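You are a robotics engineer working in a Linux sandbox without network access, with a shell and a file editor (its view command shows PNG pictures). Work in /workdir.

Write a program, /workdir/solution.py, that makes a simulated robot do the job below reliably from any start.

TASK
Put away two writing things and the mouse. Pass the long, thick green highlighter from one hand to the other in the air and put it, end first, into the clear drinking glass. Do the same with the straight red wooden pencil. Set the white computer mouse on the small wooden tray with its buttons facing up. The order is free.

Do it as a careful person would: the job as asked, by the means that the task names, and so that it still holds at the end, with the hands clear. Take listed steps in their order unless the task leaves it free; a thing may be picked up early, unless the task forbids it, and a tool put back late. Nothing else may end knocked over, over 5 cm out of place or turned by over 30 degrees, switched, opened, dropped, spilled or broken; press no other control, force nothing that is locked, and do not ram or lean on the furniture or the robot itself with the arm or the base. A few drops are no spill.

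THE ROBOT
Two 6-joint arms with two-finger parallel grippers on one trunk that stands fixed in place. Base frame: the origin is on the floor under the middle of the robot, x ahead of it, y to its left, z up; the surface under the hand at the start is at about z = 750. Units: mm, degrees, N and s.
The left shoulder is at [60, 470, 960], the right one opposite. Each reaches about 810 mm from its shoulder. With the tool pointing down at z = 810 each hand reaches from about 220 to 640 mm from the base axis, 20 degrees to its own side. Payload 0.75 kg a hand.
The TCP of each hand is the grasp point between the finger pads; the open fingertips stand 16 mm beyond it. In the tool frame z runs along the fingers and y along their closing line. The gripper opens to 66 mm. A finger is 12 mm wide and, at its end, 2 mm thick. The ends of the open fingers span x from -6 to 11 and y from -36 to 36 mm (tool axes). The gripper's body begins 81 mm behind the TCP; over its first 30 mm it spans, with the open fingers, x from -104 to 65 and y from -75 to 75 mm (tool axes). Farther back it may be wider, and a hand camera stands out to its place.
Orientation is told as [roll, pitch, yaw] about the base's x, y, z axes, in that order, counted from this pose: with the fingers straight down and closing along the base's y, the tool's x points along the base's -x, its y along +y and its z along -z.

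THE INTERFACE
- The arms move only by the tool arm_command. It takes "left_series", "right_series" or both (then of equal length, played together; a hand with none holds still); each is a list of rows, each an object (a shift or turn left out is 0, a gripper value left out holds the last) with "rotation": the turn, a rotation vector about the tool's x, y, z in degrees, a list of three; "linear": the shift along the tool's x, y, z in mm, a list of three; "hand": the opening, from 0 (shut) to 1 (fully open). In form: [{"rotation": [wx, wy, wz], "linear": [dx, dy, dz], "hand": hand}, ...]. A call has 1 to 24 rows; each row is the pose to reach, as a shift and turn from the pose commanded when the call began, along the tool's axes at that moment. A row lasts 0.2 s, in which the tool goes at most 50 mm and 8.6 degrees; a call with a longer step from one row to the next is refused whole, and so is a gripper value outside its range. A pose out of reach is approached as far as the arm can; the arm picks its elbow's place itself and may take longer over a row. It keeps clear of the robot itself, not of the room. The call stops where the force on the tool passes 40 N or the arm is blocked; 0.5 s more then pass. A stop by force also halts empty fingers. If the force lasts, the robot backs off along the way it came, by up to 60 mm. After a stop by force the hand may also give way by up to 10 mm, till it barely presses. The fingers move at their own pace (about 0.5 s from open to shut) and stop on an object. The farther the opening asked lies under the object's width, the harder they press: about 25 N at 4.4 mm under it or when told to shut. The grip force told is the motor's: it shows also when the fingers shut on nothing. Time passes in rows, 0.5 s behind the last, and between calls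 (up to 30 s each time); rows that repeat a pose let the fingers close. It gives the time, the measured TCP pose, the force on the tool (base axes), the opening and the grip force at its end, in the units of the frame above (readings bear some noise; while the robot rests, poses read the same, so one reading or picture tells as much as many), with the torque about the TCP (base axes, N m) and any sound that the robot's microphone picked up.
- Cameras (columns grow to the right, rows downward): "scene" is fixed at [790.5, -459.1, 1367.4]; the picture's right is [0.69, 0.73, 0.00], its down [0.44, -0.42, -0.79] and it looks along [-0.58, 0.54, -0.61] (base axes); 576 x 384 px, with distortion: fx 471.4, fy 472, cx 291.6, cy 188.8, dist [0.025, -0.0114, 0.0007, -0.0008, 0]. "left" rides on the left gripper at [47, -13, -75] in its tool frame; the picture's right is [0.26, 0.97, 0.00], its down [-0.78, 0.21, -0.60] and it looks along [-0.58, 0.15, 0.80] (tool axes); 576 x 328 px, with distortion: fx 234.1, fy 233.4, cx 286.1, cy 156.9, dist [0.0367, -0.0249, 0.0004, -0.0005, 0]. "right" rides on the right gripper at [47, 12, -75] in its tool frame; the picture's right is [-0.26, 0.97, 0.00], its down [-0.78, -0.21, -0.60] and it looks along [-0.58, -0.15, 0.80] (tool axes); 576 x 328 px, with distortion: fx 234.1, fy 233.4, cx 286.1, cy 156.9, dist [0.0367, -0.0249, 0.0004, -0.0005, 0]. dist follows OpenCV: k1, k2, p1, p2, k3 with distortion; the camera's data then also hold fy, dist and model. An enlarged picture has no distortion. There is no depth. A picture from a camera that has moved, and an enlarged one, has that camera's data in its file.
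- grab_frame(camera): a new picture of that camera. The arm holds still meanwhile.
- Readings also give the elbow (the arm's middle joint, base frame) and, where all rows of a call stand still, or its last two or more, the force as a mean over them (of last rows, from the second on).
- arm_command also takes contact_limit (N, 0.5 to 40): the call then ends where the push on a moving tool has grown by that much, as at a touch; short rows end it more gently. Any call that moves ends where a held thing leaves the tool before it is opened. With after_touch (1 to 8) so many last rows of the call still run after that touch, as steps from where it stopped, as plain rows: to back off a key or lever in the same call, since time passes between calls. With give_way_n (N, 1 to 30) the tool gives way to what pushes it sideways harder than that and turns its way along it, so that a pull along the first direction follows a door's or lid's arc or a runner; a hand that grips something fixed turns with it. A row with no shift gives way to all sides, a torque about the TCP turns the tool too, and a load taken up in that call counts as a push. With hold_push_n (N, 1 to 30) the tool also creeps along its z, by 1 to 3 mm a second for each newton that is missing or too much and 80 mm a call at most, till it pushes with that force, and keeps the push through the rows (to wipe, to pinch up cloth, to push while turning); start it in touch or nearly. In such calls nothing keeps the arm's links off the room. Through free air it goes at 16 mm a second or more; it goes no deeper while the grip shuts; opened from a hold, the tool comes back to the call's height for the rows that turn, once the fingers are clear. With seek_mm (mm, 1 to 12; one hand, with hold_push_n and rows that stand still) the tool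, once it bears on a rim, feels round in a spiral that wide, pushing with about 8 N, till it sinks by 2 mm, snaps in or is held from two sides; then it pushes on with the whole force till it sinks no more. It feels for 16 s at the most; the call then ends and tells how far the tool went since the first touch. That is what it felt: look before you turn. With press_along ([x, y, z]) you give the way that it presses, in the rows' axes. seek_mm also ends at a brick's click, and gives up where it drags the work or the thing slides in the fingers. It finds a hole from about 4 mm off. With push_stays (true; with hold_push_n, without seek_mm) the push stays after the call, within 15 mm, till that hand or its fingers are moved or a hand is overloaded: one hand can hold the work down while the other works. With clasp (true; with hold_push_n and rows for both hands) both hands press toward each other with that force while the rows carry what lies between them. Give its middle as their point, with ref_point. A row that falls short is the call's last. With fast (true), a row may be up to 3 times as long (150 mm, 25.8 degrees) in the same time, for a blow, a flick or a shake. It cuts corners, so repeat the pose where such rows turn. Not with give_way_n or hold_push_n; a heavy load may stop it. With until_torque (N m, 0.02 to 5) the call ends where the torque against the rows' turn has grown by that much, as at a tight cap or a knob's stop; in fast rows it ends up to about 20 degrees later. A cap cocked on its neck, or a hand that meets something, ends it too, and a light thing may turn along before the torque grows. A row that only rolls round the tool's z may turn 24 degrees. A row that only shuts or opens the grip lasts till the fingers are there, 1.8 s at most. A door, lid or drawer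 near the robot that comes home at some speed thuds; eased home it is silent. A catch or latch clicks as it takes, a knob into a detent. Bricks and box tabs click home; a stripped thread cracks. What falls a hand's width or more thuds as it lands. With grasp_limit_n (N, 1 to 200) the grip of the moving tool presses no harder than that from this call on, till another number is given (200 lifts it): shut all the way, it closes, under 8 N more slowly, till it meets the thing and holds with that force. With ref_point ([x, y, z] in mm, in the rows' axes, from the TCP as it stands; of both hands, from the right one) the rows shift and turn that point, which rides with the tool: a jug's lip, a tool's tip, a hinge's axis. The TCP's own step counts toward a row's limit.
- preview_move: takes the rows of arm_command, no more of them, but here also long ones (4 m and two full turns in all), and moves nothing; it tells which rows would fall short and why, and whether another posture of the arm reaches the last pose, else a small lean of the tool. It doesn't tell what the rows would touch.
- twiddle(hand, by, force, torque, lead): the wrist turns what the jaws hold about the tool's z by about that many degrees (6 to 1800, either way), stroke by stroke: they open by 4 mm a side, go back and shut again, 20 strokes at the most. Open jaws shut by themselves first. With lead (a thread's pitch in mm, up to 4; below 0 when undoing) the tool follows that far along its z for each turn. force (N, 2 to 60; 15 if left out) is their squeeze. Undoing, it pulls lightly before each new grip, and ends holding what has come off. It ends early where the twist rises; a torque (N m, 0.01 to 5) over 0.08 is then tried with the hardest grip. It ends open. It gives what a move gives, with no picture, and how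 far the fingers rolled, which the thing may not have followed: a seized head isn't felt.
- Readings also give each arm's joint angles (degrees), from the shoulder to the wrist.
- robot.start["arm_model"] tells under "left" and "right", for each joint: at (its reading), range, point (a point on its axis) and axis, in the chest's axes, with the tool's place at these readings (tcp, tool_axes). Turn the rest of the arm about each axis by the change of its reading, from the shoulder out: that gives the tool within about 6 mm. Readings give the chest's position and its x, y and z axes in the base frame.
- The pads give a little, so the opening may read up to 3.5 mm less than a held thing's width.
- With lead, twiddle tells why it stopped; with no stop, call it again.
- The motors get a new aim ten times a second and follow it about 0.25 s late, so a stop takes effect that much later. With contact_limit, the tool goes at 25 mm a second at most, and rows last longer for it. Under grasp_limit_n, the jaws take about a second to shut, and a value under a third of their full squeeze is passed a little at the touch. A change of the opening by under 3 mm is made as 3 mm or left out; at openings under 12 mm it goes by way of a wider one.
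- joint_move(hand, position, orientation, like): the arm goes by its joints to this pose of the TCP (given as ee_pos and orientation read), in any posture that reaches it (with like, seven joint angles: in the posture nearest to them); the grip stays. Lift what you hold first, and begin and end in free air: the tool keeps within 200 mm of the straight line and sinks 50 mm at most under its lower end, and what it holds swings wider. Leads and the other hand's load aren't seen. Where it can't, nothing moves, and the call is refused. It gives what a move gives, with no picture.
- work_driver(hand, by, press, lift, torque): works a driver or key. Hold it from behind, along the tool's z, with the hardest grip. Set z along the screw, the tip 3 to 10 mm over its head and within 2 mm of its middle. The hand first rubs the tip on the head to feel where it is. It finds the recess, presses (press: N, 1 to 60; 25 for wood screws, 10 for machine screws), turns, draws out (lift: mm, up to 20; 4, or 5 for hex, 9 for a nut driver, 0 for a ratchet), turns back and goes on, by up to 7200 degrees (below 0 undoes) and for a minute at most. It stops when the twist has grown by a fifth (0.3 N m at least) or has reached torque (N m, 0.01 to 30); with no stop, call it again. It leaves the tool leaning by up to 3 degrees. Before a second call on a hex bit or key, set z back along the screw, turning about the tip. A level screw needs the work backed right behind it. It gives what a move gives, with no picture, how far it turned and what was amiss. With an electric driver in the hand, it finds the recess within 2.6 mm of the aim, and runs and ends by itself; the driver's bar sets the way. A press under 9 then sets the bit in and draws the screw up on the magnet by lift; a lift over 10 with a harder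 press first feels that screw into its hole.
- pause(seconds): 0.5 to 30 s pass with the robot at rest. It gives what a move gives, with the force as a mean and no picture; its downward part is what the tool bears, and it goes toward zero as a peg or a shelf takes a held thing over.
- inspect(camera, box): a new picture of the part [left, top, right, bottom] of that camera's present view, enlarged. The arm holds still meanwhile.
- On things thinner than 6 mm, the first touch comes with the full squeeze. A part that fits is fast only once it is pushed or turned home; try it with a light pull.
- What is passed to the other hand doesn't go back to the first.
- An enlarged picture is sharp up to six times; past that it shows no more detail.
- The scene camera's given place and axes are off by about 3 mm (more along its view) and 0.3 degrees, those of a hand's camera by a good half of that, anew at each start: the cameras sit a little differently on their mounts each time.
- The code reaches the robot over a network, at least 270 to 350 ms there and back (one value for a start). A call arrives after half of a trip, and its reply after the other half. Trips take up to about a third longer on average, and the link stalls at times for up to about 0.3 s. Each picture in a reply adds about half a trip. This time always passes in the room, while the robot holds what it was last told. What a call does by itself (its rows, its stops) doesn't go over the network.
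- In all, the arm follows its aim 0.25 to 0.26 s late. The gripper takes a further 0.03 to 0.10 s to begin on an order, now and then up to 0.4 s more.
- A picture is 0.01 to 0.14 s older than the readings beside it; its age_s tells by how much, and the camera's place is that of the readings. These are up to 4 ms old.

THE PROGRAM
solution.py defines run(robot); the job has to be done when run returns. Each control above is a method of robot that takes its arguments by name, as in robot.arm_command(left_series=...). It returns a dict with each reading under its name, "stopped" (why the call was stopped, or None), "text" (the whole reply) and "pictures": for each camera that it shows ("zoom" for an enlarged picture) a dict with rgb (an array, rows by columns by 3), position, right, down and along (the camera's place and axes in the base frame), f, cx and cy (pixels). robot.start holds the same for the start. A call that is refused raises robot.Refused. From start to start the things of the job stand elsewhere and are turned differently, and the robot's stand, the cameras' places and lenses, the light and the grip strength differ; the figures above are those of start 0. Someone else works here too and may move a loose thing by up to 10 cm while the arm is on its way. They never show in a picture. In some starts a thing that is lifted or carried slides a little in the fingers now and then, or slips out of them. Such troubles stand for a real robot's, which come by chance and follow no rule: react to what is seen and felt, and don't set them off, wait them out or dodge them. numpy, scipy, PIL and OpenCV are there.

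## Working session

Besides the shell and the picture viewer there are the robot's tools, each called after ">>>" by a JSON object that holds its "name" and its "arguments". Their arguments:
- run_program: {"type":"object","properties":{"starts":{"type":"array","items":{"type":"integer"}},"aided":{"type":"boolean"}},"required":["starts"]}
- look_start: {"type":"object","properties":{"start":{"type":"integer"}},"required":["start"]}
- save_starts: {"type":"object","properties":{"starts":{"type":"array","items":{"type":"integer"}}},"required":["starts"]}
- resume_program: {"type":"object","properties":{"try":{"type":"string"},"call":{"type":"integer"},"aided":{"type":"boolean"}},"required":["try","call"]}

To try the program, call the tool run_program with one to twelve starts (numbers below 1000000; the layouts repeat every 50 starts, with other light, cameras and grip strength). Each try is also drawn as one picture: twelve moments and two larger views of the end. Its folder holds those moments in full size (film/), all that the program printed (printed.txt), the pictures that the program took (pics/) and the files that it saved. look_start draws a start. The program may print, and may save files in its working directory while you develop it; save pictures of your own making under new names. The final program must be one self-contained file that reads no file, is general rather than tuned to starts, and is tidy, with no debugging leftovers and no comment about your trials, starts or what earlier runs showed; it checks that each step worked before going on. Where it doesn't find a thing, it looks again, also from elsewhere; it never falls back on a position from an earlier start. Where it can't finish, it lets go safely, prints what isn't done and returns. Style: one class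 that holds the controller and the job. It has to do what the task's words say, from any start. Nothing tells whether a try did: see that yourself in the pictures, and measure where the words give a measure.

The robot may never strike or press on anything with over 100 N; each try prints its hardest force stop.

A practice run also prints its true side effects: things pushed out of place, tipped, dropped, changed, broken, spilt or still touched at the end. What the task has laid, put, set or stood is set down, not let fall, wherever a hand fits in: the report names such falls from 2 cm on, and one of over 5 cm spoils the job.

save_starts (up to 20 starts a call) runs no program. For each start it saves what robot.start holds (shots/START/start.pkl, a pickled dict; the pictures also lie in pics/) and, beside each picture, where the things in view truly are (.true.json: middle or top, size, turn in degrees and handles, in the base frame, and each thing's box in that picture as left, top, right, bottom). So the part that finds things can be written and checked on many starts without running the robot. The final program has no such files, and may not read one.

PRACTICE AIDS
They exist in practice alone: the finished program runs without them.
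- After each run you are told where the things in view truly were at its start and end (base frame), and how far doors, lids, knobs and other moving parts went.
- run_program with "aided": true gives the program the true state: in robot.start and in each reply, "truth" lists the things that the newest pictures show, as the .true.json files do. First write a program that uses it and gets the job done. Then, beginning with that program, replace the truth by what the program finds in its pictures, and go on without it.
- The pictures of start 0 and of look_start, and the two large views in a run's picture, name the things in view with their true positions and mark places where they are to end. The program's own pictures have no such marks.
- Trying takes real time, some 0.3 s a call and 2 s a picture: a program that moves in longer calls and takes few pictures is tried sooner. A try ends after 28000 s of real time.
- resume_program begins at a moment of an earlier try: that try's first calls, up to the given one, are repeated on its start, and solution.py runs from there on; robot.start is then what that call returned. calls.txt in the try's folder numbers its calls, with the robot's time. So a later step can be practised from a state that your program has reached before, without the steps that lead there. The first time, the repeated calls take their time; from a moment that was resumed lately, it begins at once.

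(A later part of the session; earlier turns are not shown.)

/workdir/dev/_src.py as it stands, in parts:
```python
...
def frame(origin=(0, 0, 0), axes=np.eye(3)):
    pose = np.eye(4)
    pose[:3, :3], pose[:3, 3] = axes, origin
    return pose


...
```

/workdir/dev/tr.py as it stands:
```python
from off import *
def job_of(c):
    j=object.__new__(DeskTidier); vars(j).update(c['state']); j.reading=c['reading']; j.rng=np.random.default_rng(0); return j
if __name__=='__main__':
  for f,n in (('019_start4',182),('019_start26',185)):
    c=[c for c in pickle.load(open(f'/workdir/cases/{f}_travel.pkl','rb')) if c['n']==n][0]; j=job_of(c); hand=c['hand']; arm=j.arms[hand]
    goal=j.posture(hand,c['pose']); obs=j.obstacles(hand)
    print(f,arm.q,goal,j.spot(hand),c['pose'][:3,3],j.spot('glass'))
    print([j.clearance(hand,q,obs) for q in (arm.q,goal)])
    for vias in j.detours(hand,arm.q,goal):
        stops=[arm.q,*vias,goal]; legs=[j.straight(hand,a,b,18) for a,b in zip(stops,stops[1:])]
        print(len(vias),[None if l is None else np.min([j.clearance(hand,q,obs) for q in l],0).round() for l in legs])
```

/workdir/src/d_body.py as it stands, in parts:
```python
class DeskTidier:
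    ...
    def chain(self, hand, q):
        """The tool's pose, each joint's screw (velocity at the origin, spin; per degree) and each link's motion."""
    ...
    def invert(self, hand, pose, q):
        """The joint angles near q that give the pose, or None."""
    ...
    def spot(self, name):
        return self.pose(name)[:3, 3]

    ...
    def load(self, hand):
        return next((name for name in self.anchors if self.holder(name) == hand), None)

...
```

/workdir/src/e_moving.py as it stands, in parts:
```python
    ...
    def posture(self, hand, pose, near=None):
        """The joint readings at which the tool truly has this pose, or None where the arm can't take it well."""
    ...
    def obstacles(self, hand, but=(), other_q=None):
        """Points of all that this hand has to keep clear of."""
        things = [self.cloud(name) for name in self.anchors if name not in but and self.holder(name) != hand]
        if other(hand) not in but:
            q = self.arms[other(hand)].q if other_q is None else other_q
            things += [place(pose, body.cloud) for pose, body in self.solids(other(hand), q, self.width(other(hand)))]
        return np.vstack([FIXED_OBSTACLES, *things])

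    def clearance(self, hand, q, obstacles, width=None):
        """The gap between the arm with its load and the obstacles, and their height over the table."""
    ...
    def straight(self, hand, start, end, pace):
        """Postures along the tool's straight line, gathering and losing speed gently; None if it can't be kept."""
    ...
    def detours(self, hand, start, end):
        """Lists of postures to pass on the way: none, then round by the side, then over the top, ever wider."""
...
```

>>> {"name": "run_program", "arguments": {"starts": [50,54,56,59,63,74,76,79], "aided": true}}

```text
start 50: the program ran to its end; ended at 671 s after 315 calls; force stops 0; side effects: none; picture: runs/020_start50/film.png
truly, at the start (base frame, mm): highlighter middle [488.0, 143.0, 758.0], turned -95.0 degrees; drinking glass middle [486.0, 5.0, 796.0], turned -67.0 degrees; pencil middle [346.0, 182.0, 754.0], turned 11.0 degrees; computer mouse middle [313.0, 28.0, 761.0], turned 44.0 degrees; wooden tray middle [390.0, -161.0, 756.0], turned 4.0 degrees; menu mouse button middle [300.0, 61.0, 761.0], slid to -0.0 (shut 0.0, open 1.0); scroll wheel middle [293.0, 48.0, 763.0], turned to -0.0 degrees (shut 0.0, open 360.0); main mouse button middle [281.0, 42.0, 761.0], slid to -0.0 (shut 0.0, open 1.0); patch lead plug middle [531.0, 307.0, 755.0], turned -11.0 degrees; cassette middle [565.0, 200.0, 756.0], turned -87.0 degrees; recorder stop key middle [605.0, 326.0, 806.0], slid to -0.0 (shut 0.0, open 3.0); recorder forward key middle [605.0, 353.0, 806.0], slid to -0.0 (shut 0.0, open 3.0); recorder rewind key middle [605.0, 380.0, 806.0], slid to -0.0 (shut 0.0, open 3.0); recorder play key middle [605.0, 407.0, 806.0], slid to -0.0 (shut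 0.0, open 3.0); patch lead middle [543.0, 429.0, 753.0]; recorder record key middle [605.0, 434.0, 806.0], slid to -0.0 (shut 0.0, open 3.0)
truly, at the end (base frame, mm): highlighter middle [501.0, 7.0, 819.0], turned -176.0 degrees; drinking glass middle [486.0, 5.0, 796.0], turned -67.0 degrees; pencil middle [461.0, 10.0, 833.0], turned 146.0 degrees; computer mouse middle [390.0, -161.0, 768.0], turned -86.0 degrees; wooden tray middle [391.0, -161.0, 756.0], turned 4.0 degrees; patch lead middle [543.0, 429.0, 753.0]; recorder play key middle [605.0, 407.0, 806.0], slid to -0.0 (shut 0.0, open 3.0); recorder rewind key middle [605.0, 380.0, 806.0], slid to -0.0 (shut 0.0, open 3.0); recorder forward key middle [605.0, 353.0, 806.0], slid to -0.0 (shut 0.0, open 3.0); patch lead plug middle [531.0, 307.0, 755.0], turned -11.0 degrees; recorder stop key middle [605.0, 326.0, 806.0], slid to -0.0 (shut 0.0, open 3.0); menu mouse button middle [424.0, -172.0, 770.0], slid to -0.0 (shut 0.0, open 1.0)
truly, parts that move: menu mouse button slides from 0 (shut) to 1 (open) mm: -0 at the start, -0 to -0 on the way, -0 at the end; scroll wheel turns from 0 (shut) to 360 (open) degrees: -0 at the start, -0 to -0 on the way, -0 at the end; main mouse button slides from 0 (shut) to 1 (open) mm: -0 at the start, -0 to -0 on the way, -0 at the end; recorder stop key slides from 0 (shut) to 3 (open) mm: -0 at the start, -0 to -0 on the way, -0 at the end; recorder forward key slides from 0 (shut) to 3 (open) mm: -0 at the start, -0 to -0 on the way, -0 at the end; recorder rewind key slides from 0 (shut) to 3 (open) mm: -0 at the start, -0 to -0 on the way, -0 at the end; recorder play key slides from 0 (shut) to 3 (open) mm: -0 at the start, -0 to -0 on the way, -0 at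 the end; recorder record key slides from 0 (shut) to 3 (open) mm: -0 at the start, -0 to -0 on the way, -0 at the end
the highlighter has left the right hand
the pencil has left the right hand
the pencil is not seen at the glass
All three things are put away.

start 54: the program ran to its end; ended at 505 s after 237 calls; force stops 0; side effects: none; picture: runs/020_start54/film.png
truly, at the start (base frame, mm): highlighter middle [468.0, 123.0, 758.0], turned 59.0 degrees; drinking glass middle [512.0, -99.0, 796.0], turned 110.0 degrees; pencil middle [408.0, 163.0, 754.0], turned -90.0 degrees; computer mouse middle [299.0, 16.0, 761.0], turned 68.0 degrees; wooden tray middle [329.0, -159.0, 756.0], turned -42.0 degrees; main mouse button middle [264.0, 16.0, 761.0], slid to -0.0 (shut 0.0, open 1.0); patch lead plug middle [531.0, 257.0, 755.0], turned -11.0 degrees; menu mouse button middle [274.0, 40.0, 761.0], slid to -0.0 (shut 0.0, open 1.0); recorder stop key middle [605.0, 276.0, 806.0], slid to -0.0 (shut 0.0, open 3.0); recorder forward key middle [605.0, 303.0, 806.0], slid to -0.0 (shut 0.0, open 3.0); cassette middle [565.0, 150.0, 756.0], turned -87.0 degrees; recorder rewind key middle [605.0, 330.0, 806.0], slid to -0.0 (shut 0.0, open 3.0); recorder play key middle [605.0, 357.0, 806.0], slid to -0.0 (shut 0.0, open 3.0); patch lead middle [543.0, 379.0, 753.0]; recorder record key middle [605.0, 384.0, 806.0], slid to -0.0 (shut 0.0, open 3.0); sponge middle [590.0, -250.0, 766.0]
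truly, at the end (base frame, mm): highlighter middle [501.0, -88.0, 819.0], turned 147.0 degrees; drinking glass middle [512.0, -99.0, 796.0], turned 110.0 degrees; pencil middle [487.0, -93.0, 833.0], turned 144.0 degrees; computer mouse middle [329.0, -158.0, 768.0], turned 47.0 degrees; wooden tray middle [328.0, -159.0, 756.0], turned -42.0 degrees; patch lead plug middle [547.0, 498.0, 755.0], turned -171.0 degrees; patch lead middle [543.0, 379.0, 753.0]; recorder record key middle [605.0, 384.0, 806.0], slid to -0.0 (shut 0.0, open 3.0); recorder play key middle [605.0, 357.0, 806.0], slid to -0.0 (shut 0.0, open 3.0); recorder rewind key middle [605.0, 330.0, 806.0], slid to -0.0 (shut 0.0, open 3.0); usb stick middle [571.0, 583.0, 754.0], turned -70.0 degrees; recorder forward key middle [605.0, 303.0, 806.0], slid to -0.0 (shut 0.0, open 3.0); main mouse button middle [295.0, -146.0, 769.0], slid to -0.0 (shut 0.0, open 1.0)
truly, parts that move: main mouse button slides from 0 (shut) to 1 (open) mm: -0 at the start, -0 to -0 on the way, -0 at the end; menu mouse button slides from 0 (shut) to 1 (open) mm: -0 at the start, -0 to -0 on the way, -0 at the end; recorder stop key slides from 0 (shut) to 3 (open) mm: -0 at the start, -0 to -0 on the way, -0 at the end; recorder forward key slides from 0 (shut) to 3 (open) mm: -0 at the start, -0 to -0 on the way, -0 at the end; recorder rewind key slides from 0 (shut) to 3 (open) mm: -0 at the start, -0 to -0 on the way, -0 at the end; recorder play key slides from 0 (shut) to 3 (open) mm: -0 at the start, -0 to -0 on the way, -0 at the end; recorder record key slides from 0 (shut) to 3 (open) mm: -0 at the start, -0 to -0 on the way, -0 at the end; scroll wheel turns from 0 (shut) to 360 (open) degrees: -0 at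 the start, -0 to -0 on the way, -0 at the end
the highlighter has left the right hand
the pencil has left the right hand
All three things are put away.

start 56: the program ran to its end; ended at 945 s after 420 calls; force stops 0; side effects: none; picture: runs/020_start56/film.png
truly, at the start (base frame, mm): highlighter middle [500.0, 137.0, 758.0], turned -81.0 degrees; drinking glass middle [531.0, -4.0, 796.0], turned 138.0 degrees; pencil middle [377.0, 206.0, 754.0], turned -156.0 degrees; computer mouse middle [367.0, -9.0, 761.0], turned 89.0 degrees; wooden tray middle [432.0, -125.0, 756.0], turned -176.0 degrees; menu mouse button middle [335.0, 5.0, 761.0], slid to -0.0 (shut 0.0, open 1.0); scroll wheel middle [339.0, -9.0, 763.0], turned to -0.0 degrees (shut 0.0, open 360.0); main mouse button middle [334.0, -22.0, 761.0], slid to -0.0 (shut 0.0, open 1.0); patch lead plug middle [581.0, 257.0, 755.0], turned -11.0 degrees; cassette middle [615.0, 150.0, 756.0], turned -87.0 degrees; recorder stop key middle [655.0, 276.0, 806.0], slid to -0.0 (shut 0.0, open 3.0); recorder forward key middle [655.0, 303.0, 806.0], slid to -0.0 (shut 0.0, open 3.0); recorder rewind key middle [655.0, 330.0, 806.0], slid to -0.0 (shut 0.0, open 3.0); patch lead middle [593.0, 379.0, 753.0]; recorder play key middle [655.0, 357.0, 806.0], slid to -0.0 (shut 0.0, open 3.0)
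truly, at the end (base frame, mm): highlighter middle [534.0, 12.0, 818.0], turned 143.0 degrees; drinking glass middle [533.0, -4.0, 796.0], turned 134.0 degrees; pencil middle [512.0, -16.0, 831.0], turned -136.0 degrees; computer mouse middle [431.0, -129.0, 769.0], turned -91.0 degrees; wooden tray middle [431.0, -125.0, 756.0], turned -176.0 degrees; patch lead plug middle [597.0, 498.0, 755.0], turned -171.0 degrees; patch lead middle [593.0, 379.0, 753.0]
truly, parts that move: menu mouse button slides from 0 (shut) to 1 (open) mm: -0 at the start, -0 to -0 on the way, -0 at the end; scroll wheel turns from 0 (shut) to 360 (open) degrees: -0 at the start, -0 to -0 on the way, -0 at the end; main mouse button slides from 0 (shut) to 1 (open) mm: -0 at the start, -0 to -0 on the way, -0 at the end; recorder stop key slides from 0 (shut) to 3 (open) mm: -0 at the start, -0 to -0 on the way, -0 at the end; recorder forward key slides from 0 (shut) to 3 (open) mm: -0 at the start, -0 to -0 on the way, -0 at the end; recorder rewind key slides from 0 (shut) to 3 (open) mm: -0 at the start, -0 to -0 on the way, -0 at the end; recorder play key slides from 0 (shut) to 3 (open) mm: -0 at the start, -0 to -0 on the way, -0 at the end; recorder record key slides from 0 (shut) to 3 (open) mm: -0 at the start, -0 to -0 on the way, -0 at the end
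the highlighter has left the right hand
the highlighter can't be put into the glass the way it is held
the highlighter can't be put into the glass the way it is held
the highlighter can't be put into the glass the way it is held
the pencil has left the right hand
the highlighter can't be put into the glass the way it is held
the highlighter can't be put into the glass the way it is held
the highlighter has left the right hand
All three things are put away.

start 59: the program ran to its end; ended at 567 s after 284 calls; force stops 0; side effects: none; picture: runs/020_start59/film.png
truly, at the start (base frame, mm): highlighter middle [524.0, 177.0, 758.0], turned 84.0 degrees; drinking glass middle [535.0, -292.0, 796.0], turned 106.0 degrees; pencil middle [441.0, 143.0, 754.0], turned 111.0 degrees; computer mouse middle [512.0, -103.0, 761.0], turned 121.0 degrees; wooden tray middle [396.0, -250.0, 756.0], turned 56.0 degrees; menu mouse button middle [477.0, -108.0, 761.0], slid to -0.0 (shut 0.0, open 1.0); main mouse button middle [491.0, -131.0, 761.0], slid to -0.0 (shut 0.0, open 1.0); cassette middle [615.0, 100.0, 756.0], turned -87.0 degrees; patch lead plug middle [581.0, 207.0, 755.0], turned -11.0 degrees; recorder stop key middle [655.0, 226.0, 806.0], slid to -0.0 (shut 0.0, open 3.0); recorder forward key middle [655.0, 253.0, 806.0], slid to -0.0 (shut 0.0, open 3.0); recorder rewind key middle [655.0, 280.0, 806.0], slid to -0.0 (shut 0.0, open 3.0); sponge middle [640.0, -300.0, 766.0]; recorder play key middle [655.0, 307.0, 806.0], slid to -0.0 (shut 0.0, open 3.0)
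truly, at the end (base frame, mm): highlighter middle [548.0, -280.0, 816.0], turned 85.0 degrees; drinking glass middle [547.0, -288.0, 796.0], turned 101.0 degrees; pencil middle [539.0, -312.0, 832.0], turned 98.0 degrees; computer mouse middle [394.0, -247.0, 768.0], turned 145.0 degrees; wooden tray middle [394.0, -249.0, 756.0], turned 56.0 degrees; main mouse button middle [386.0, -282.0, 769.0], slid to -0.0 (shut 0.0, open 1.0); scroll wheel middle [378.0, -271.0, 771.0], turned to -0.0 degrees (shut 0.0, open 360.0); menu mouse button middle [364.0, -267.0, 768.0], slid to -0.0 (shut 0.0, open 1.0); patch lead plug middle [597.0, 448.0, 755.0], turned -171.0 degrees
truly, parts that move: menu mouse button slides from 0 (shut) to 1 (open) mm: -0 at the start, -0 to -0 on the way, -0 at the end; main mouse button slides from 0 (shut) to 1 (open) mm: -0 at the start, -0 to -0 on the way, -0 at the end; recorder stop key slides from 0 (shut) to 3 (open) mm: -0 at the start, -0 to -0 on the way, -0 at the end; recorder forward key slides from 0 (shut) to 3 (open) mm: -0 at the start, -0 to -0 on the way, -0 at the end; recorder rewind key slides from 0 (shut) to 3 (open) mm: -0 at the start, -0 to -0 on the way, -0 at the end; recorder play key slides from 0 (shut) to 3 (open) mm: -0 at the start, -0 to -0 on the way, -0 at the end; recorder record key slides from 0 (shut) to 3 (open) mm: -0 at the start, -0 to -0 on the way, -0 at the end; scroll wheel turns from 0 (shut) to 360 (open) degrees: -0 at the start, -0 to -0 on the way, -0 at the end
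the highlighter has left the right hand
the pencil has left the right hand
the pencil is not seen at the glass
All three things are put away.

start 63: the program ran to its end; ended at 1264 s after 611 calls; force stops 0; side effects: pencil on the floor; picture: runs/020_start63/film.png
truly, at the start (base frame, mm): highlighter middle [472.0, 371.0, 758.0], turned 120.0 degrees; drinking glass middle [483.0, -3.0, 796.0], turned 147.0 degrees; pencil middle [340.0, 243.0, 754.0], turned 170.0 degrees; computer mouse middle [343.0, 113.0, 761.0], turned -127.0 degrees; wooden tray middle [339.0, -128.0, 756.0], turned 42.0 degrees; menu mouse button middle [361.0, 83.0, 761.0], slid to -0.0 (shut 0.0, open 1.0); scroll wheel middle [365.0, 96.0, 763.0], turned to -0.0 degrees (shut 0.0, open 360.0); main mouse button middle [377.0, 104.0, 761.0], slid to -0.0 (shut 0.0, open 1.0); recorder forward key middle [605.0, 353.0, 806.0], slid to -0.0 (shut 0.0, open 3.0); recorder rewind key middle [605.0, 380.0, 806.0], slid to -0.0 (shut 0.0, open 3.0); recorder stop key middle [605.0, 326.0, 806.0], slid to -0.0 (shut 0.0, open 3.0); recorder play key middle [605.0, 407.0, 806.0], slid to -0.0 (shut 0.0, open 3.0); patch lead plug middle [531.0, 307.0, 755.0], turned -11.0 degrees; recorder record key middle [605.0, 434.0, 806.0], slid to -0.0 (shut 0.0, open 3.0); patch lead middle [543.0, 429.0, 753.0]; sponge middle [590.0, -200.0, 766.0]
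truly, at the end (base frame, mm): highlighter middle [467.0, -1.0, 819.0], turned -4.0 degrees; drinking glass middle [483.0, -3.0, 796.0], turned 147.0 degrees; pencil middle [305.0, -238.0, 4.0], turned -175.0 degrees; computer mouse middle [339.0, -130.0, 768.0], turned -47.0 degrees; wooden tray middle [339.0, -130.0, 756.0], turned 43.0 degrees; patch lead middle [543.0, 429.0, 753.0]; recorder record key middle [605.0, 434.0, 806.0], slid to -0.0 (shut 0.0, open 3.0); recorder play key middle [605.0, 407.0, 806.0], slid to -0.0 (shut 0.0, open 3.0); patch lead plug middle [547.0, 548.0, 755.0], turned -171.0 degrees; recorder rewind key middle [605.0, 380.0, 806.0], slid to -0.0 (shut 0.0, open 3.0); recorder forward key middle [605.0, 353.0, 806.0], slid to -0.0 (shut 0.0, open 3.0); patch lead plug middle [531.0, 307.0, 755.0], turned -11.0 degrees; recorder stop key middle [605.0, 326.0, 806.0], slid to -0.0 (shut 0.0, open 3.0)
truly, parts that move: menu mouse button slides from 0 (shut) to 1 (open) mm: -0 at the start, -0 to -0 on the way, -0 at the end; scroll wheel turns from 0 (shut) to 360 (open) degrees: -0 at the start, -0 to -0 on the way, -0 at the end; main mouse button slides from 0 (shut) to 1 (open) mm: -0 at the start, -0 to -0 on the way, -0 at the end; recorder forward key slides from 0 (shut) to 3 (open) mm: -0 at the start, -0 to -0 on the way, -0 at the end; recorder rewind key slides from 0 (shut) to 3 (open) mm: -0 at the start, -0 to -0 on the way, -0 at the end; recorder stop key slides from 0 (shut) to 3 (open) mm: -0 at the start, -0 to -0 on the way, -0 at the end; recorder play key slides from 0 (shut) to 3 (open) mm: -0 at the start, -0 to -0 on the way, -0 at the end; recorder record key slides from 0 (shut) to 3 (open) mm: -0 at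 the start, -0 to -0 on the way, -0 at the end
the highlighter has left the left hand
the pencil has left the right hand
the pencil is not seen at the glass
the pencil is nowhere to be seen
the pencil is nowhere to be seen
the pencil can't be grasped where it lies
the pencil can't be grasped where it lies
the pencil can't be grasped where it lies
the pencil can't be grasped where it lies
the pencil can't be grasped where it lies
Not done: pencil

start 74: the program ran to its end; ended at 780 s after 346 calls; force stops 0; side effects: none; picture: runs/020_start74/film.png
truly, at the start (base frame, mm): highlighter middle [378.0, 132.0, 758.0], turned -99.0 degrees; drinking glass middle [451.0, -45.0, 796.0], turned 93.0 degrees; pencil middle [249.0, 202.0, 754.0], turned -135.0 degrees; computer mouse middle [266.0, -76.0, 761.0], turned -171.0 degrees; wooden tray middle [263.0, -221.0, 756.0], turned -28.0 degrees; main mouse button middle [285.0, -106.0, 761.0], slid to -0.0 (shut 0.0, open 1.0); scroll wheel middle [271.0, -104.0, 763.0], turned to -0.0 degrees (shut 0.0, open 360.0); menu mouse button middle [258.0, -110.0, 761.0], slid to -0.0 (shut 0.0, open 1.0); sponge middle [540.0, -300.0, 766.0]; cassette middle [515.0, 100.0, 756.0], turned -87.0 degrees; patch lead plug middle [481.0, 207.0, 755.0], turned -11.0 degrees; recorder stop key middle [555.0, 226.0, 806.0], slid to -0.0 (shut 0.0, open 3.0); rechargeable battery middle [650.0, -90.0, 757.0], turned -90.0 degrees; rechargeable battery middle [650.0, -60.0, 757.0], turned -90.0 degrees; recorder forward key middle [555.0, 253.0, 806.0], slid to -0.0 (shut 0.0, open 3.0); rechargeable battery middle [650.0, -30.0, 757.0], turned -90.0 degrees
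truly, at the end (base frame, mm): highlighter middle [445.0, -32.0, 818.0], turned -59.0 degrees; drinking glass middle [451.0, -45.0, 796.0], turned 93.0 degrees; pencil middle [476.0, -53.0, 833.0], turned 6.0 degrees; computer mouse middle [267.0, -215.0, 768.0], turned -117.0 degrees; wooden tray middle [266.0, -216.0, 756.0], turned -29.0 degrees; menu mouse button middle [290.0, -242.0, 770.0], slid to -0.0 (shut 0.0, open 1.0); recorder record key middle [555.0, 334.0, 806.0], slid to -0.0 (shut 0.0, open 3.0); main mouse button middle [303.0, -219.0, 770.0], slid to -0.0 (shut 0.0, open 1.0); patch lead middle [493.0, 329.0, 753.0]; recorder play key middle [555.0, 307.0, 806.0], slid to -0.0 (shut 0.0, open 3.0); recorder rewind key middle [555.0, 280.0, 806.0], slid to -0.0 (shut 0.0, open 3.0); sponge middle [540.0, -300.0, 766.0]; recorder forward key middle [555.0, 253.0, 806.0], slid to -0.0 (shut 0.0, open 3.0); recorder stop key middle [555.0, 226.0, 806.0], slid to -0.0 (shut 0.0, open 3.0)
truly, parts that move: main mouse button slides from 0 (shut) to 1 (open) mm: -0 at the start, -0 to -0 on the way, -0 at the end; scroll wheel turns from 0 (shut) to 360 (open) degrees: -0 at the start, -0 to -0 on the way, -0 at the end; menu mouse button slides from 0 (shut) to 1 (open) mm: -0 at the start, -0 to -0 on the way, -0 at the end; recorder stop key slides from 0 (shut) to 3 (open) mm: -0 at the start, -0 to -0 on the way, -0 at the end; recorder forward key slides from 0 (shut) to 3 (open) mm: -0 at the start, -0 to -0 on the way, -0 at the end; recorder record key slides from 0 (shut) to 3 (open) mm: -0 at the start, -0 to -0 on the way, -0 at the end; recorder play key slides from 0 (shut) to 3 (open) mm: -0 at the start, -0 to -0 on the way, -0 at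 the end; recorder rewind key slides from 0 (shut) to 3 (open) mm: -0 at the start, -0 to -0 on the way, -0 at the end
the highlighter has left the right hand
the highlighter is not where it was expected
the highlighter can't be put into the glass the way it is held
the pencil has left the right hand
the pencil is not seen at the glass
All three things are put away.

start 76: the program ran to its end; ended at 1553 s after 719 calls; force stops 0; side effects: highlighter on the floor; highlighter was dropped, not set down; picture: runs/020_start76/film.png
truly, at the start (base frame, mm): highlighter middle [465.0, 179.0, 758.0], turned -30.0 degrees; drinking glass middle [515.0, -126.0, 796.0], turned -132.0 degrees; pencil middle [421.0, 31.0, 754.0], turned -35.0 degrees; computer mouse middle [377.0, -134.0, 761.0], turned 85.0 degrees; wooden tray middle [415.0, -277.0, 756.0], turned 57.0 degrees; main mouse button middle [343.0, -144.0, 761.0], slid to -0.0 (shut 0.0, open 1.0); scroll wheel middle [349.0, -132.0, 763.0], turned to -0.0 degrees (shut 0.0, open 360.0); menu mouse button middle [346.0, -118.0, 761.0], slid to -0.0 (shut 0.0, open 1.0)
truly, at the end (base frame, mm): drinking glass middle [515.0, -126.0, 796.0], turned -132.0 degrees; pencil middle [522.0, -103.0, 831.0], turned 79.0 degrees; computer mouse middle [425.0, -283.0, 769.0], turned -44.0 degrees; wooden tray middle [415.0, -277.0, 756.0], turned 57.0 degrees; scroll wheel middle [444.0, -262.0, 773.0], turned to 0.0 degrees (shut 0.0, open 360.0); menu mouse button middle [457.0, -268.0, 773.0], slid to -0.0 (shut 0.0, open 1.0); main mouse button middle [438.0, -249.0, 768.0], slid to -0.0 (shut 0.0, open 1.0); patch lead plug middle [597.0, 448.0, 755.0], turned -171.0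 degrees
truly, parts that move: main mouse button slides from 0 (shut) to 1 (open) mm: -0 at the start, -0 to -0 on the way, -0 at the end; scroll wheel turns from 0 (shut) to 360 (open) degrees: -0 at the start, -0 to -0 on the way, 0 at the end; menu mouse button slides from 0 (shut) to 1 (open) mm: -0 at the start, -0 to -0 on the way, -0 at the end; recorder stop key slides from 0 (shut) to 3 (open) mm: -0 at the start, -0 to -0 on the way, -0 at the end; recorder forward key slides from 0 (shut) to 3 (open) mm: -0 at the start, -0 to -0 on the way, -0 at the end; recorder rewind key slides from 0 (shut) to 3 (open) mm: -0 at the start, -0 to -0 on the way, -0 at the end; recorder play key slides from 0 (shut) to 3 (open) mm: -0 at the start, -0 to -0 on the way, -0 at the end; recorder record key slides from 0 (shut) to 3 (open) mm: -0 at the start, -0 to -0 on the way, -0 at the end
the highlighter has left the right hand
the highlighter is nowhere to be seen
the highlighter is nowhere to be seen
the highlighter is nowhere to be seen
the pencil has left the left hand
the mouse is not seen at the tray
the mouse can't be grasped where it lies
the mouse is not seen at the tray
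the mouse can't be grasped where it lies
the mouse is not seen at the tray
the mouse can't be grasped where it lies
the mouse is not seen at the tray
the mouse can't be grasped where it lies
the mouse is not seen at the tray
the highlighter is nowhere to be seen
the highlighter is nowhere to be seen
the highlighter is nowhere to be seen
the highlighter is nowhere to be seen
Not done: mouse, highlighter

start 79: the program ran to its end; ended at 496 s after 239 calls; force stops 0; side effects: none; picture: runs/020_start79/film.png
truly, at the start (base frame, mm): highlighter middle [535.0, 99.0, 758.0], turned -15.0 degrees; drinking glass middle [510.0, 6.0, 796.0], turned -63.0 degrees; pencil middle [401.0, 178.0, 754.0], turned -130.0 degrees; computer mouse middle [356.0, 29.0, 761.0], turned 73.0 degrees; wooden tray middle [438.0, -207.0, 756.0], turned -103.0 degrees; main mouse button middle [321.0, 26.0, 761.0], slid to -0.0 (shut 0.0, open 1.0); scroll wheel middle [329.0, 37.0, 763.0], turned to -0.0 degrees (shut 0.0, open 360.0); menu mouse button middle [329.0, 51.0, 761.0], slid to -0.0 (shut 0.0, open 1.0); sponge middle [640.0, -200.0, 766.0]
truly, at the end (base frame, mm): highlighter middle [502.0, 9.0, 816.0], turned 175.0 degrees; drinking glass middle [510.0, 6.0, 796.0], turned -63.0 degrees; pencil middle [486.0, -1.0, 832.0], turned 176.0 degrees; computer mouse middle [437.0, -207.0, 768.0], turned -12.0 degrees; wooden tray middle [437.0, -207.0, 756.0], turned -103.0 degrees; patch lead middle [593.0, 429.0, 753.0]; scroll wheel middle [444.0, -179.0, 771.0], turned to -0.0 degrees (shut 0.0, open 360.0)
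truly, parts that move: main mouse button slides from 0 (shut) to 1 (open) mm: -0 at the start, -0 to -0 on the way, -0 at the end; scroll wheel turns from 0 (shut) to 360 (open) degrees: -0 at the start, -0 to -0 on the way, -0 at the end; menu mouse button slides from 0 (shut) to 1 (open) mm: -0 at the start, -0 to -0 on the way, -0 at the end; recorder record key slides from 0 (shut) to 3 (open) mm: -0 at the start, -0 to -0 on the way, -0 at the end; recorder stop key slides from 0 (shut) to 3 (open) mm: -0 at the start, -0 to -0 on the way, -0 at the end; recorder forward key slides from 0 (shut) to 3 (open) mm: -0 at the start, -0 to -0 on the way, -0 at the end; recorder rewind key slides from 0 (shut) to 3 (open) mm: -0 at the start, -0 to -0 on the way, -0 at the end; recorder play key slides from 0 (shut) to 3 (open) mm: -0 at the start, -0 to -0 on the way, -0 at the end
the highlighter has left the right hand
the pencil has left the right hand
All three things are put away.
```

```bash
cd /workdir; python3 dev/s.py 20 56 59 74 | cut -c1-190 | grep -v "adopt.*False"; echo; python3 dev/s.py 20 63 76 | cut -c1-160 | grep  "adopt.*True\|NOTE" | head -24
```

```text
== 020_start56
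[101 213s] slid high [0.3 0.2 3.1] -6 deg
[131 270s] NOTE drop highlighter way [ 435.9  -97.6 1058.1]
[133 274s]   !! travel ['right'] the highlighter has left the right hand
[141 286s]   adopt highlighter scene True  [428.   -6.  758.5] sup 1.00 (array([429.9,  -4.7, 758.5]), [-0.68, -0.73, -0.0])
[164 345s] DONE set_aside ['highlighter'] cpu 1
[164 345s]   !! insert ['highlighter'] the highlighter can't be put into the glass the way it is held
[185 391s] slide right [349.1  -1.1 764.8] miss [0.6 0.8 4.1] [-0.  -0.1  0.2] q [61 50 68 -9 58 63] w 30.0 F [-11.6, -18.6, 10.1] cpu 0.0
[194 413s] DONE set_aside ['highlighter'] cpu 1
[194 413s]   !! insert ['highlighter'] the highlighter can't be put into the glass the way it is held
[221 479s] DONE set_aside ['highlighter'] cpu 1
[221 479s]   !! insert ['highlighter'] the highlighter can't be put into the glass the way it is held
[273 592s] NOTE drop pencil over [486.5 -31.  969.8]
[275 596s]   !! insert ['pencil'] the pencil has left the right hand
[310 687s] DONE set_aside ['highlighter'] cpu 1
[310 687s]   !! insert ['highlighter'] the highlighter can't be put into the glass the way it is held
[339 758s] DONE set_aside ['highlighter'] cpu 1
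[339 758s]   !! insert ['highlighter'] the highlighter can't be put into the glass the way it is held
[366 820s] STOP stopped in row 8 (right hand): the held thing left the tool; the commanded pose is now the measured one
[366 820s]   !! send ['right'] the highlighter has left the right hand
[368 824s] slide right [329.8   1.2 858.1] miss [-0.1  2.5 12.1] [-1.1 -0.4  0.4] q [ 67  37  74 -21  61  74] w 12.0 F [9.2, 19.6, -5.4] cpu 0.0
[398 898s]   see left sur 23 glas 0.96[ 0.5  0.9 -0.5] high 0.98[ 3.8  0.8 -4.1] mous 1.00[4.9 0.5 5.2] penc 0.33 REJ tray 0.99[-0.6  1.3  0.1]
[398 898s] slid high [ 3.8 -0.3  3.1] -2 deg
[410 919s] slide right [544.8  -2.1 844. ] miss [1.5 1.1 6.7] [-0.6  0.6  0.1] q [31 58 57 75 49 70] w 15.8 F [5.0, 3.3, 8.5] cpu 0.0
== 020_start59
[101 196s] slid high [-3.4  0.1 -0.3] 0 deg
[118 224s] NOTE drop highlighter passed [432.6  17.6 879.7]
[120 227s]   !! hand_over ['highlighter'] the highlighter has left the right hand
[131 250s]   adopt highlighter scene True  [406.   12.  758.5] sup 0.99 (array([407.3,  12.9, 758.5]), [-0.46, -0.89, 0.0])
[164 345s] slid high [ 3.4 -0.1  0.6] -1 deg
[224 450s] NOTE drop pencil way [ 465.  -238.4  925.3]
[226 454s]   !! travel ['right'] the pencil has left the right hand
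[239 485s]   !! check_home ['pencil', 'scene'] the pencil is not seen at the glass
[242 485s]   adopt pencil scene True  [ 480. -252.  754.] sup 0.88 (array([ 477.3, -257.2,  754. ]), [0.65, 0.76, -0.0])
== 020_start74
[62 128s] slid mous [-3.7  0.5  3.6] 4 deg
[113 222s] NOTE drop highlighter passed [313.8 -35.  875.7]
[115 226s]   !! hand_over ['highlighter'] the highlighter has left the right hand
[126 250s]   adopt highlighter scene True  [288.  -48.  758.5] sup 0.99 (array([285.4, -45.3, 758.5]), [-0.03, -1.0, -0.0])
[133 297s]   !! verify [] the highlighter is not where it was expected
[140 307s]   adopt highlighter scene True  [356.  -30.  758.5] sup 0.77 (array([354.9, -26.1, 758.5]), [0.33, -0.94, -0.0])
[164 378s] DONE set_aside ['highlighter'] cpu 2
[164 378s]   !! insert ['highlighter'] the highlighter can't be put into the glass the way it is held
[193 462s] slid high [3.2 0.  0.5] 0 deg
[262 603s] NOTE drop pencil way [391.9 -48.1 929.5]
[264 606s]   !! travel ['right'] the pencil has left the right hand
[277 639s]   !! check_home ['pencil', 'scene'] the pencil is not seen at the glass
[295 666s]   adopt pencil left True  [644. 436. 754.] sup 0.51 (array([644.9, 428.6, 754. ]), [-0.14, 0.99, -0.0])
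[305 691s]   adopt pencil right True  [ 350. -112.  754.] sup 0.64 (array([ 349.3, -108.2,  754. ]), [0.22, -0.98, 0.0])

[130 243s] NOTE drop highlighter meet [378.6  68.3 916.6]
[260 500s] NOTE drop pencil way [ 403.5  -36.1 1007.3]
[315 626s]   adopt pencil left True  [548. 376. 754.] sup 0.86 (array([548.5, 376.8, 754. ]), [-0.19, -0.98, 0.0])
[342 699s]   adopt pencil left True  [548. 378. 754.] sup 0.86 (array([548.3, 374.5, 754. ]), [-0.21, -0.98, -0.0])
[397 827s]   adopt pencil left True  [548. 376. 754.] sup 0.90 (array([548.1, 376.6, 754. ]), [-0.18, -0.98, -0.0])
[425 902s]   adopt pencil left True  [548. 376. 754.] sup 0.84 (array([548.4, 374.2, 754. ]), [-0.21, -0.98, -0.0])
[480 1030s]   adopt pencil left True  [548. 378. 754.] sup 0.89 (array([547.6, 377. , 754. ]), [-0.17, -0.99, -0.0])
[507 1103s]   adopt pencil left True  [548. 378. 754.] sup 0.84 (array([548.2, 374.7, 754. ]), [-0.21, -0.98, -0.0])
[518 1132s]   adopt pencil right True  [548. 372. 754.] sup 0.59 (array([549.6, 387.5, 754. ]), [0.2, 0.98, -0.0])
[133 265s] NOTE drop highlighter way [ 387.  -243.  1156.3]
[330 715s] NOTE drop pencil near [422.4  45.7 917.5]
[431 912s]   adopt mouse scene True  [ 415.7 -277.9  758. ] sup 1.00 (array([ 427.7, -284.6,  760. ]), [0.68, 0.73, 0.02])
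[449 946s]   adopt mouse scene True  [ 415.  -277.5  758. ] sup 1.00 (array([ 427. , -284.2,  760. ]), [0.68, 0.73, 0.02])
[467 977s]   adopt mouse scene True  [ 414.4 -277.1  758. ] sup 1.00 (array([ 426.3, -283.8,  760. ]), [0.68, 0.73, 0.02])
[485 1008s]   adopt mouse scene True  [ 413.8 -276.7  758. ] sup 1.00 (array([ 425.7, -283.4,  759.9]), [0.68, 0.73, 0.02])
```

```bash
cd /workdir; cat > dev/moved.py <<'E'
"""moved.py RUN START name : when the thing's true place changed"""
import sys,pickle,numpy as np
log=pickle.load(open(f'/workdir/runs/{int(sys.argv[1]):03d}_start{sys.argv[2]}/log.pkl','rb')); last=None; ln=0
for i,(k,kw,r) in enumerate(log):
    for t in r.get('truth') or []:
        if sys.argv[3] in t['name'] and 'button' not in t['name']:
            c=np.array(t['centre'])
            if last is None or np.abs(c-last).max()>1.5: print(ln,'->',i,c); last=c
            ln=i
E
python3 dev/moved.py 20 59 glass; sed -n '/^\[242 /,/^\[275 /p' runs/020_start59/dbg.txt | cut -c1-170 | grep -v " held\|adopt" | head -32
```

```text
0 -> 0 [ 535. -292.  796.]
243 -> 244 [ 547. -288.  796.]
[242 485s] DONE find ['pencil'] cpu 1
[242 485s] DONE plan_grasp ['pencil'] cpu 2
[243 492s] grip right 66.0 -> 66.1 0.0
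[244 497s] travel right [ 459.  -274.1  814.5] miss [-0.1 -0.3 -0.5] [ 0.1 -0.   0. ] q [ 29  23 110  -9  30 -14] w 65.8 F [-3.2, -0.2, 6.4] cpu 0.1
[245 497s]   see right sur 1 high 0.37 REJ mous 1.00[ 0.1  0.  -0. ] penc 1.00[ 0.2  0.2 -0. ] tray 1.00[ 0.1  0.1 -0. ]
[246 500s] grip right 22 -> 21.5 0.0
[247 501s] slide right [ 458.8 -274.   791.5] miss [ 1.  -0.1 -0.5] [-0.  -0.3  0. ] q [ 29  26 110 -10  27 -13] w 21.5 F [4.2, 0.4, 6.4] cpu 0.0
[248 501s]   see right sur 0 mous 1.00[-0.1  0.2  0.1] penc 1.00[-0.2  0.2  0.1] tray 1.00[-0.   0.3  0.1]
[252 508s] slide right [ 459.  -273.9  774.5] miss [-0.4  0.   0.2] [-0.   0.   0.2] q [ 29  29 110 -11  25 -12] w 21.5 F [8.6, 4.4, -1.0] cpu 0.0
[253 508s]   see right sur 0 mous 1.00[ 0.  -0.1 -0.2] penc 1.00[ 0.9 -0.  -0.4] tray 1.00[ 0.  -0.  -0.2]
[254 510s] slide right [ 458.4 -274.6  767. ] miss [-0.3  0.9  2.1] [ 0.  -0.2  0. ] q [ 29  29 110 -11  23 -11] w 21.5 F [1.5, 0.6, 12.0] cpu 0.0
[256 513s] grip right 0 -> 5.5 30.8
[256 513s]   attach pencil right [-20.8  -0.   20.5] [-0.98, -0.0, 0.18]
[258 516s]   see right sur 1 high 0.00 REJ mous 1.00[ 0.1 -0.  -0.2] penc 1.00[-0.4 -0.1 -0.5] tray 1.00[ 0.1  0.  -0.2]
[258 516s] DONE pick ['pencil', 'right'] cpu 1
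[260 525s] travel right [ 499.1 -345.8  987. ] miss [ 0.8  2.3 -1. ] [ 0.3 -0.4  0.3] q [ 38  22  96 -61  77 -54] w 5.5 F [-12.7, -9.2, 1.5] cpu 0.2
[261 527s] grip left 66.0 -> 66.1 0.1
[262 527s]   see left sur 0 
[263 527s]   see scene sur 2 glas 0.14 REJ high 0.00 REJ mous 0.99[ 0.  0. -0.] penc 0.98[ 1.2 -1.3 -1.9] tray 0.91[0. 0. 0.]
[265 530s]   see left sur 0 
[266 530s]   see scene sur 8 glas 0.89[12.6  3.8 -0. ] high 0.00 REJ mous 0.99[ 0. -0. -0.] penc 0.97[-0.  -0.1  0.1] tray 0.94[ 0. -0.  0.]
[267 534s] slide right [ 510.5 -333.8  969.8] miss [-0.2  0.8  0.3] [-0.  -0.4  0.5] q [ 39  26  92 -61  78 -53] w 5.5 F [-12.0, -10.9, 1.2] cpu 0.0
[268 534s]   see left sur 0 
[269 534s]   see scene sur 0 glas 0.86[-0. -0. -0.] high 0.00 REJ mous 0.96[ 0. -0. -0.] penc 0.98[-0.1  0.1  0.1] tray 0.93[ 0. -0.  0.]
[271 541s] slide right [ 510.5 -304.9  886.6] miss [ 0.5  0.4 -0.3] [ 0.  -0.1  0. ] q [ 41  38  90 -61  76 -45] w 5.5 F [8.1, 7.9, -6.7] cpu 0.0
[272 541s]   see left sur 0 
[273 541s]   see scene sur 0 glas 0.86[ 0.  0. -0.] high 0.01 REJ mous 1.00[ 0. -0. -0.] penc 0.99[ 0.3 -0.8  0.2] tray 0.92[ 0. -0.  0.]
[274 545s] slide right [ 510.3 -300.4  875.1] miss [1.4 2.2 0.1] [ 0.3 -0.7  0.6] q [ 42  39  89 -60  75 -43] w 5.5 F [-6.6, -7.4, 4.3] cpu 0.0
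[275 546s] grip right 24 -> 24.4 0.0
```

```bash
cd /workdir; cat > dev/tr3.py <<'E'
from tr import *
import glob
for f,n in (('017_start7',124),('017_start10',164),('019_start4',90),('019_start26',88),('019_start3',258),('017_start7',199)):
    c=[c for c in pickle.load(open(f'/workdir/cases/{f}_travel.pkl','rb')) if c['n']==n][0]; j=job_of(c); hand=c['hand']; arm=j.arms[hand]
    goal=j.posture(hand,c['pose']); obs=j.obstacles(hand)
    print(f,n,arm.q.round(),goal.round(),j.spot(hand).round(),c['pose'][:3,3].round(),j.spot('glass').round(),[j.clearance(hand,q,obs).round().tolist() for q in (arm.q,goal)])
    for vias in itertools.islice(j.detours(hand,arm.q,goal),18):
        stops=[arm.q,*vias,goal]; legs=[j.straight(hand,a,b,18) for a,b in zip(stops,stops[1:])]
        print('(%s)'%('none' if not all(legs) else '%d,%d z%d'%(*np.min([j.clearance(hand,q,obs) for q in sum(legs,[])],0),max(j.chain(hand,q)[0][2,3] for q in sum(legs,[])))),end=' ')
    print()
E
python3 dev/tr3.py
```

```text
017_start7 124 [ 35.  43.  78.  68.  73. 118.] [ 61.  40.  65. -65.  59.  93.] [369. -29. 881.] [484.   1. 981.] [549.   0. 750.] [[52.0, 101.0], [34.0, 125.0]]
(none) (none) (none) (none) (none) (none) (none) (33,103 z1165) (none) (none) (33,103 z1239) (none) (none) (none) (none) (none) (none) (none) 
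017_start10 164 [ 35.  43.  78.  66.  75. 117.] [ 55.  42.  62. -63.  81. 100.] [369. -29. 883.] [ 516. -116.  981.] [ 572. -149.  750.] [[64.0, 103.0], [34.0, 125.0]]
(none) (none) (none) (none) (none) (none) (none) (33,105 z1151) (none) (none) (33,105 z1219) (33,105 z1158) (none) (none) (none) (none) (none) (none) 
019_start4 90 [ 37.  41.  87.  72.  72. 107.] [ 63.  45.  58. -61.  88. 101.] [332. -30. 875.] [455. -69. 981.] [ 511. -101.  750.] [[42.0, 89.0], [34.0, 125.0]]
(none) (none) (none) (none) (none) (none) (none) (33,90 z1149) (none) (none) (33,91 z1217) (none) (none) (none) (none) (none) (none) (none) 
019_start26 88 [ 36.  43.  77.  64.  75. 118.] [ 62.  40.  67. -64.  85. 105.] [370. -30. 884.] [461. -95. 982.] [ 516. -127.  750.] [[30.0, 104.0], [34.0, 125.0]]
(none) (none) (none) (none) (none) (none) (none) (30,105 z1153) (none) (none) (31,106 z1219) (none) (none) (none) (none) (none) (none) (none) 
019_start3 258 [ 25.  50.  60.   3.  67. -84.] [  54.   59.   35.  -69.   54. -110.] [ 558. -228.  804.] [591.   4. 983.] [558. -43. 750.] [[26.0, 38.0], [35.0, 126.0]]
(2,38 z978) (8,38 z1046) (3,45 z978) (26,45 z1046) (25,38 z1111) (25,43 z978) (28,43 z1111) (26,38 z1189) (27,41 z992) (27,41 z1189) (26,38 z1271) (27,40 z1075) (27,40 z1271) (2,48 z978) (29,44 z1018) (23,42 z978) (2,48 z978) (27,42 z978) 
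017_start7 199 [ 35.  44.  75.  67.  74. 119.] [ 25.  43.  48.  53.  52. -44.] [370. -21. 882.] [ 601.  -58. 1020.] [548.   1. 750.] [[33.0, 103.0], [34.0, 126.0]]
(4,103 z1032) (32,103 z1093) (11,110 z1032) (34,110 z1093) (32,103 z1150) (15,108 z1032) (34,108 z1150) (32,103 z1218) (21,105 z1086) (33,105 z1218) (32,103 z1290) (25,104 z1163) (33,104 z1290) (9,113 z1032) (34,109 z1072) (18,107 z1032) (9,113 z1032) (21,107 z1054) 
```

```bash
cd /workdir; cat > dev/tr4.py <<'E'
from tr import *
for f,n in (('017_start7',124),('019_start26',88)):
    c=[c for c in pickle.load(open(f'/workdir/cases/{f}_travel.pkl','rb')) if c['n']==n][0]; j=job_of(c); hand=c['hand']; arm=j.arms[hand]
    end=j.posture(hand,c['pose']); start=arm.q
    first,last=j.chain(hand,start)[0],j.chain(hand,end)[0]
    for share in np.linspace(0,1,7):
        blend=start+share*(end-start); B=j.chain(hand,blend)[0]
        pose=frame(first[:3,3]+share*(last[:3,3]-first[:3,3]),B[:3,:3]); q=j.invert(hand,pose,blend)
        print(blend.round(),B[:3,3].round(),B[:3,2].round(1),None if q is None else q.round())
E
python3 dev/tr4.py
```

```text
[ 35.  43.  78.  68.  73. 118.] [384. -30. 894.] [-0.5  0.8 -0.5] [ 35.  43.  78.  68.  73. 118.]
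[ 39.  42.  76.  46.  71. 114.] [367. -47. 852.] [-0.4  0.5 -0.7] [ 38.  46.  57.  43.  82. 124.]
[ 43.  42.  74.  23.  69. 109.] [378. -68. 828.] [-0.3  0.2 -0.9] [ 44.  53.  34.  22.  95. 121.]
[ 48.  42.  71.   1.  66. 105.] [408. -80. 828.] [-0.  0. -1.] None
[ 52.  41.  69. -21.  64. 101.] [446. -77. 854.] [ 0.3 -0.1 -0.9] [ 55.  55.  24. -19.  94.  94.]
[ 57.  41.  67. -43.  61.  97.] [479. -54. 904.] [ 0.6 -0.1 -0.8] [ 59.  46.  47. -39.  74.  89.]
[ 61.  40.  65. -65.  59.  93.] [492. -13. 973.] [ 0.9 -0.  -0.5] [ 61.  40.  65. -65.  59.  93.]
[ 36.  43.  77.  64.  75. 118.] [371. -31. 885.] [-0.5  0.7 -0.5] [ 36.  43.  77.  64.  75. 118.]
[ 40.  43.  76.  42.  76. 116.] [345. -56. 850.] [-0.5  0.4 -0.7] [ 39.  47.  57.  41.  88. 124.]
[ 45.  42.  74.  21.  78. 114.] [346. -87. 831.] [-0.4  0.1 -0.9] [ 43.  54.  34.  21. 105. 122.]
[ 49.  41.  72.  -0.  80. 111.] [ 370. -114.  832.] [-0.1 -0.2 -1. ] None
[ 53.  41.  70. -21.  82. 109.] [ 405. -126.  858.] [ 0.2 -0.4 -0.9] [ 54.  56.  25. -22. 111.  99.]
[ 58.  40.  68. -43.  83. 107.] [ 440. -121.  909.] [ 0.5 -0.5 -0.7] [ 59.  46.  48. -42.  96.  98.]
[ 62.  40.  67. -64.  85. 105.] [460. -97. 980.] [ 0.8 -0.5 -0.4] [ 62.  40.  67. -64.  85. 105.]
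```

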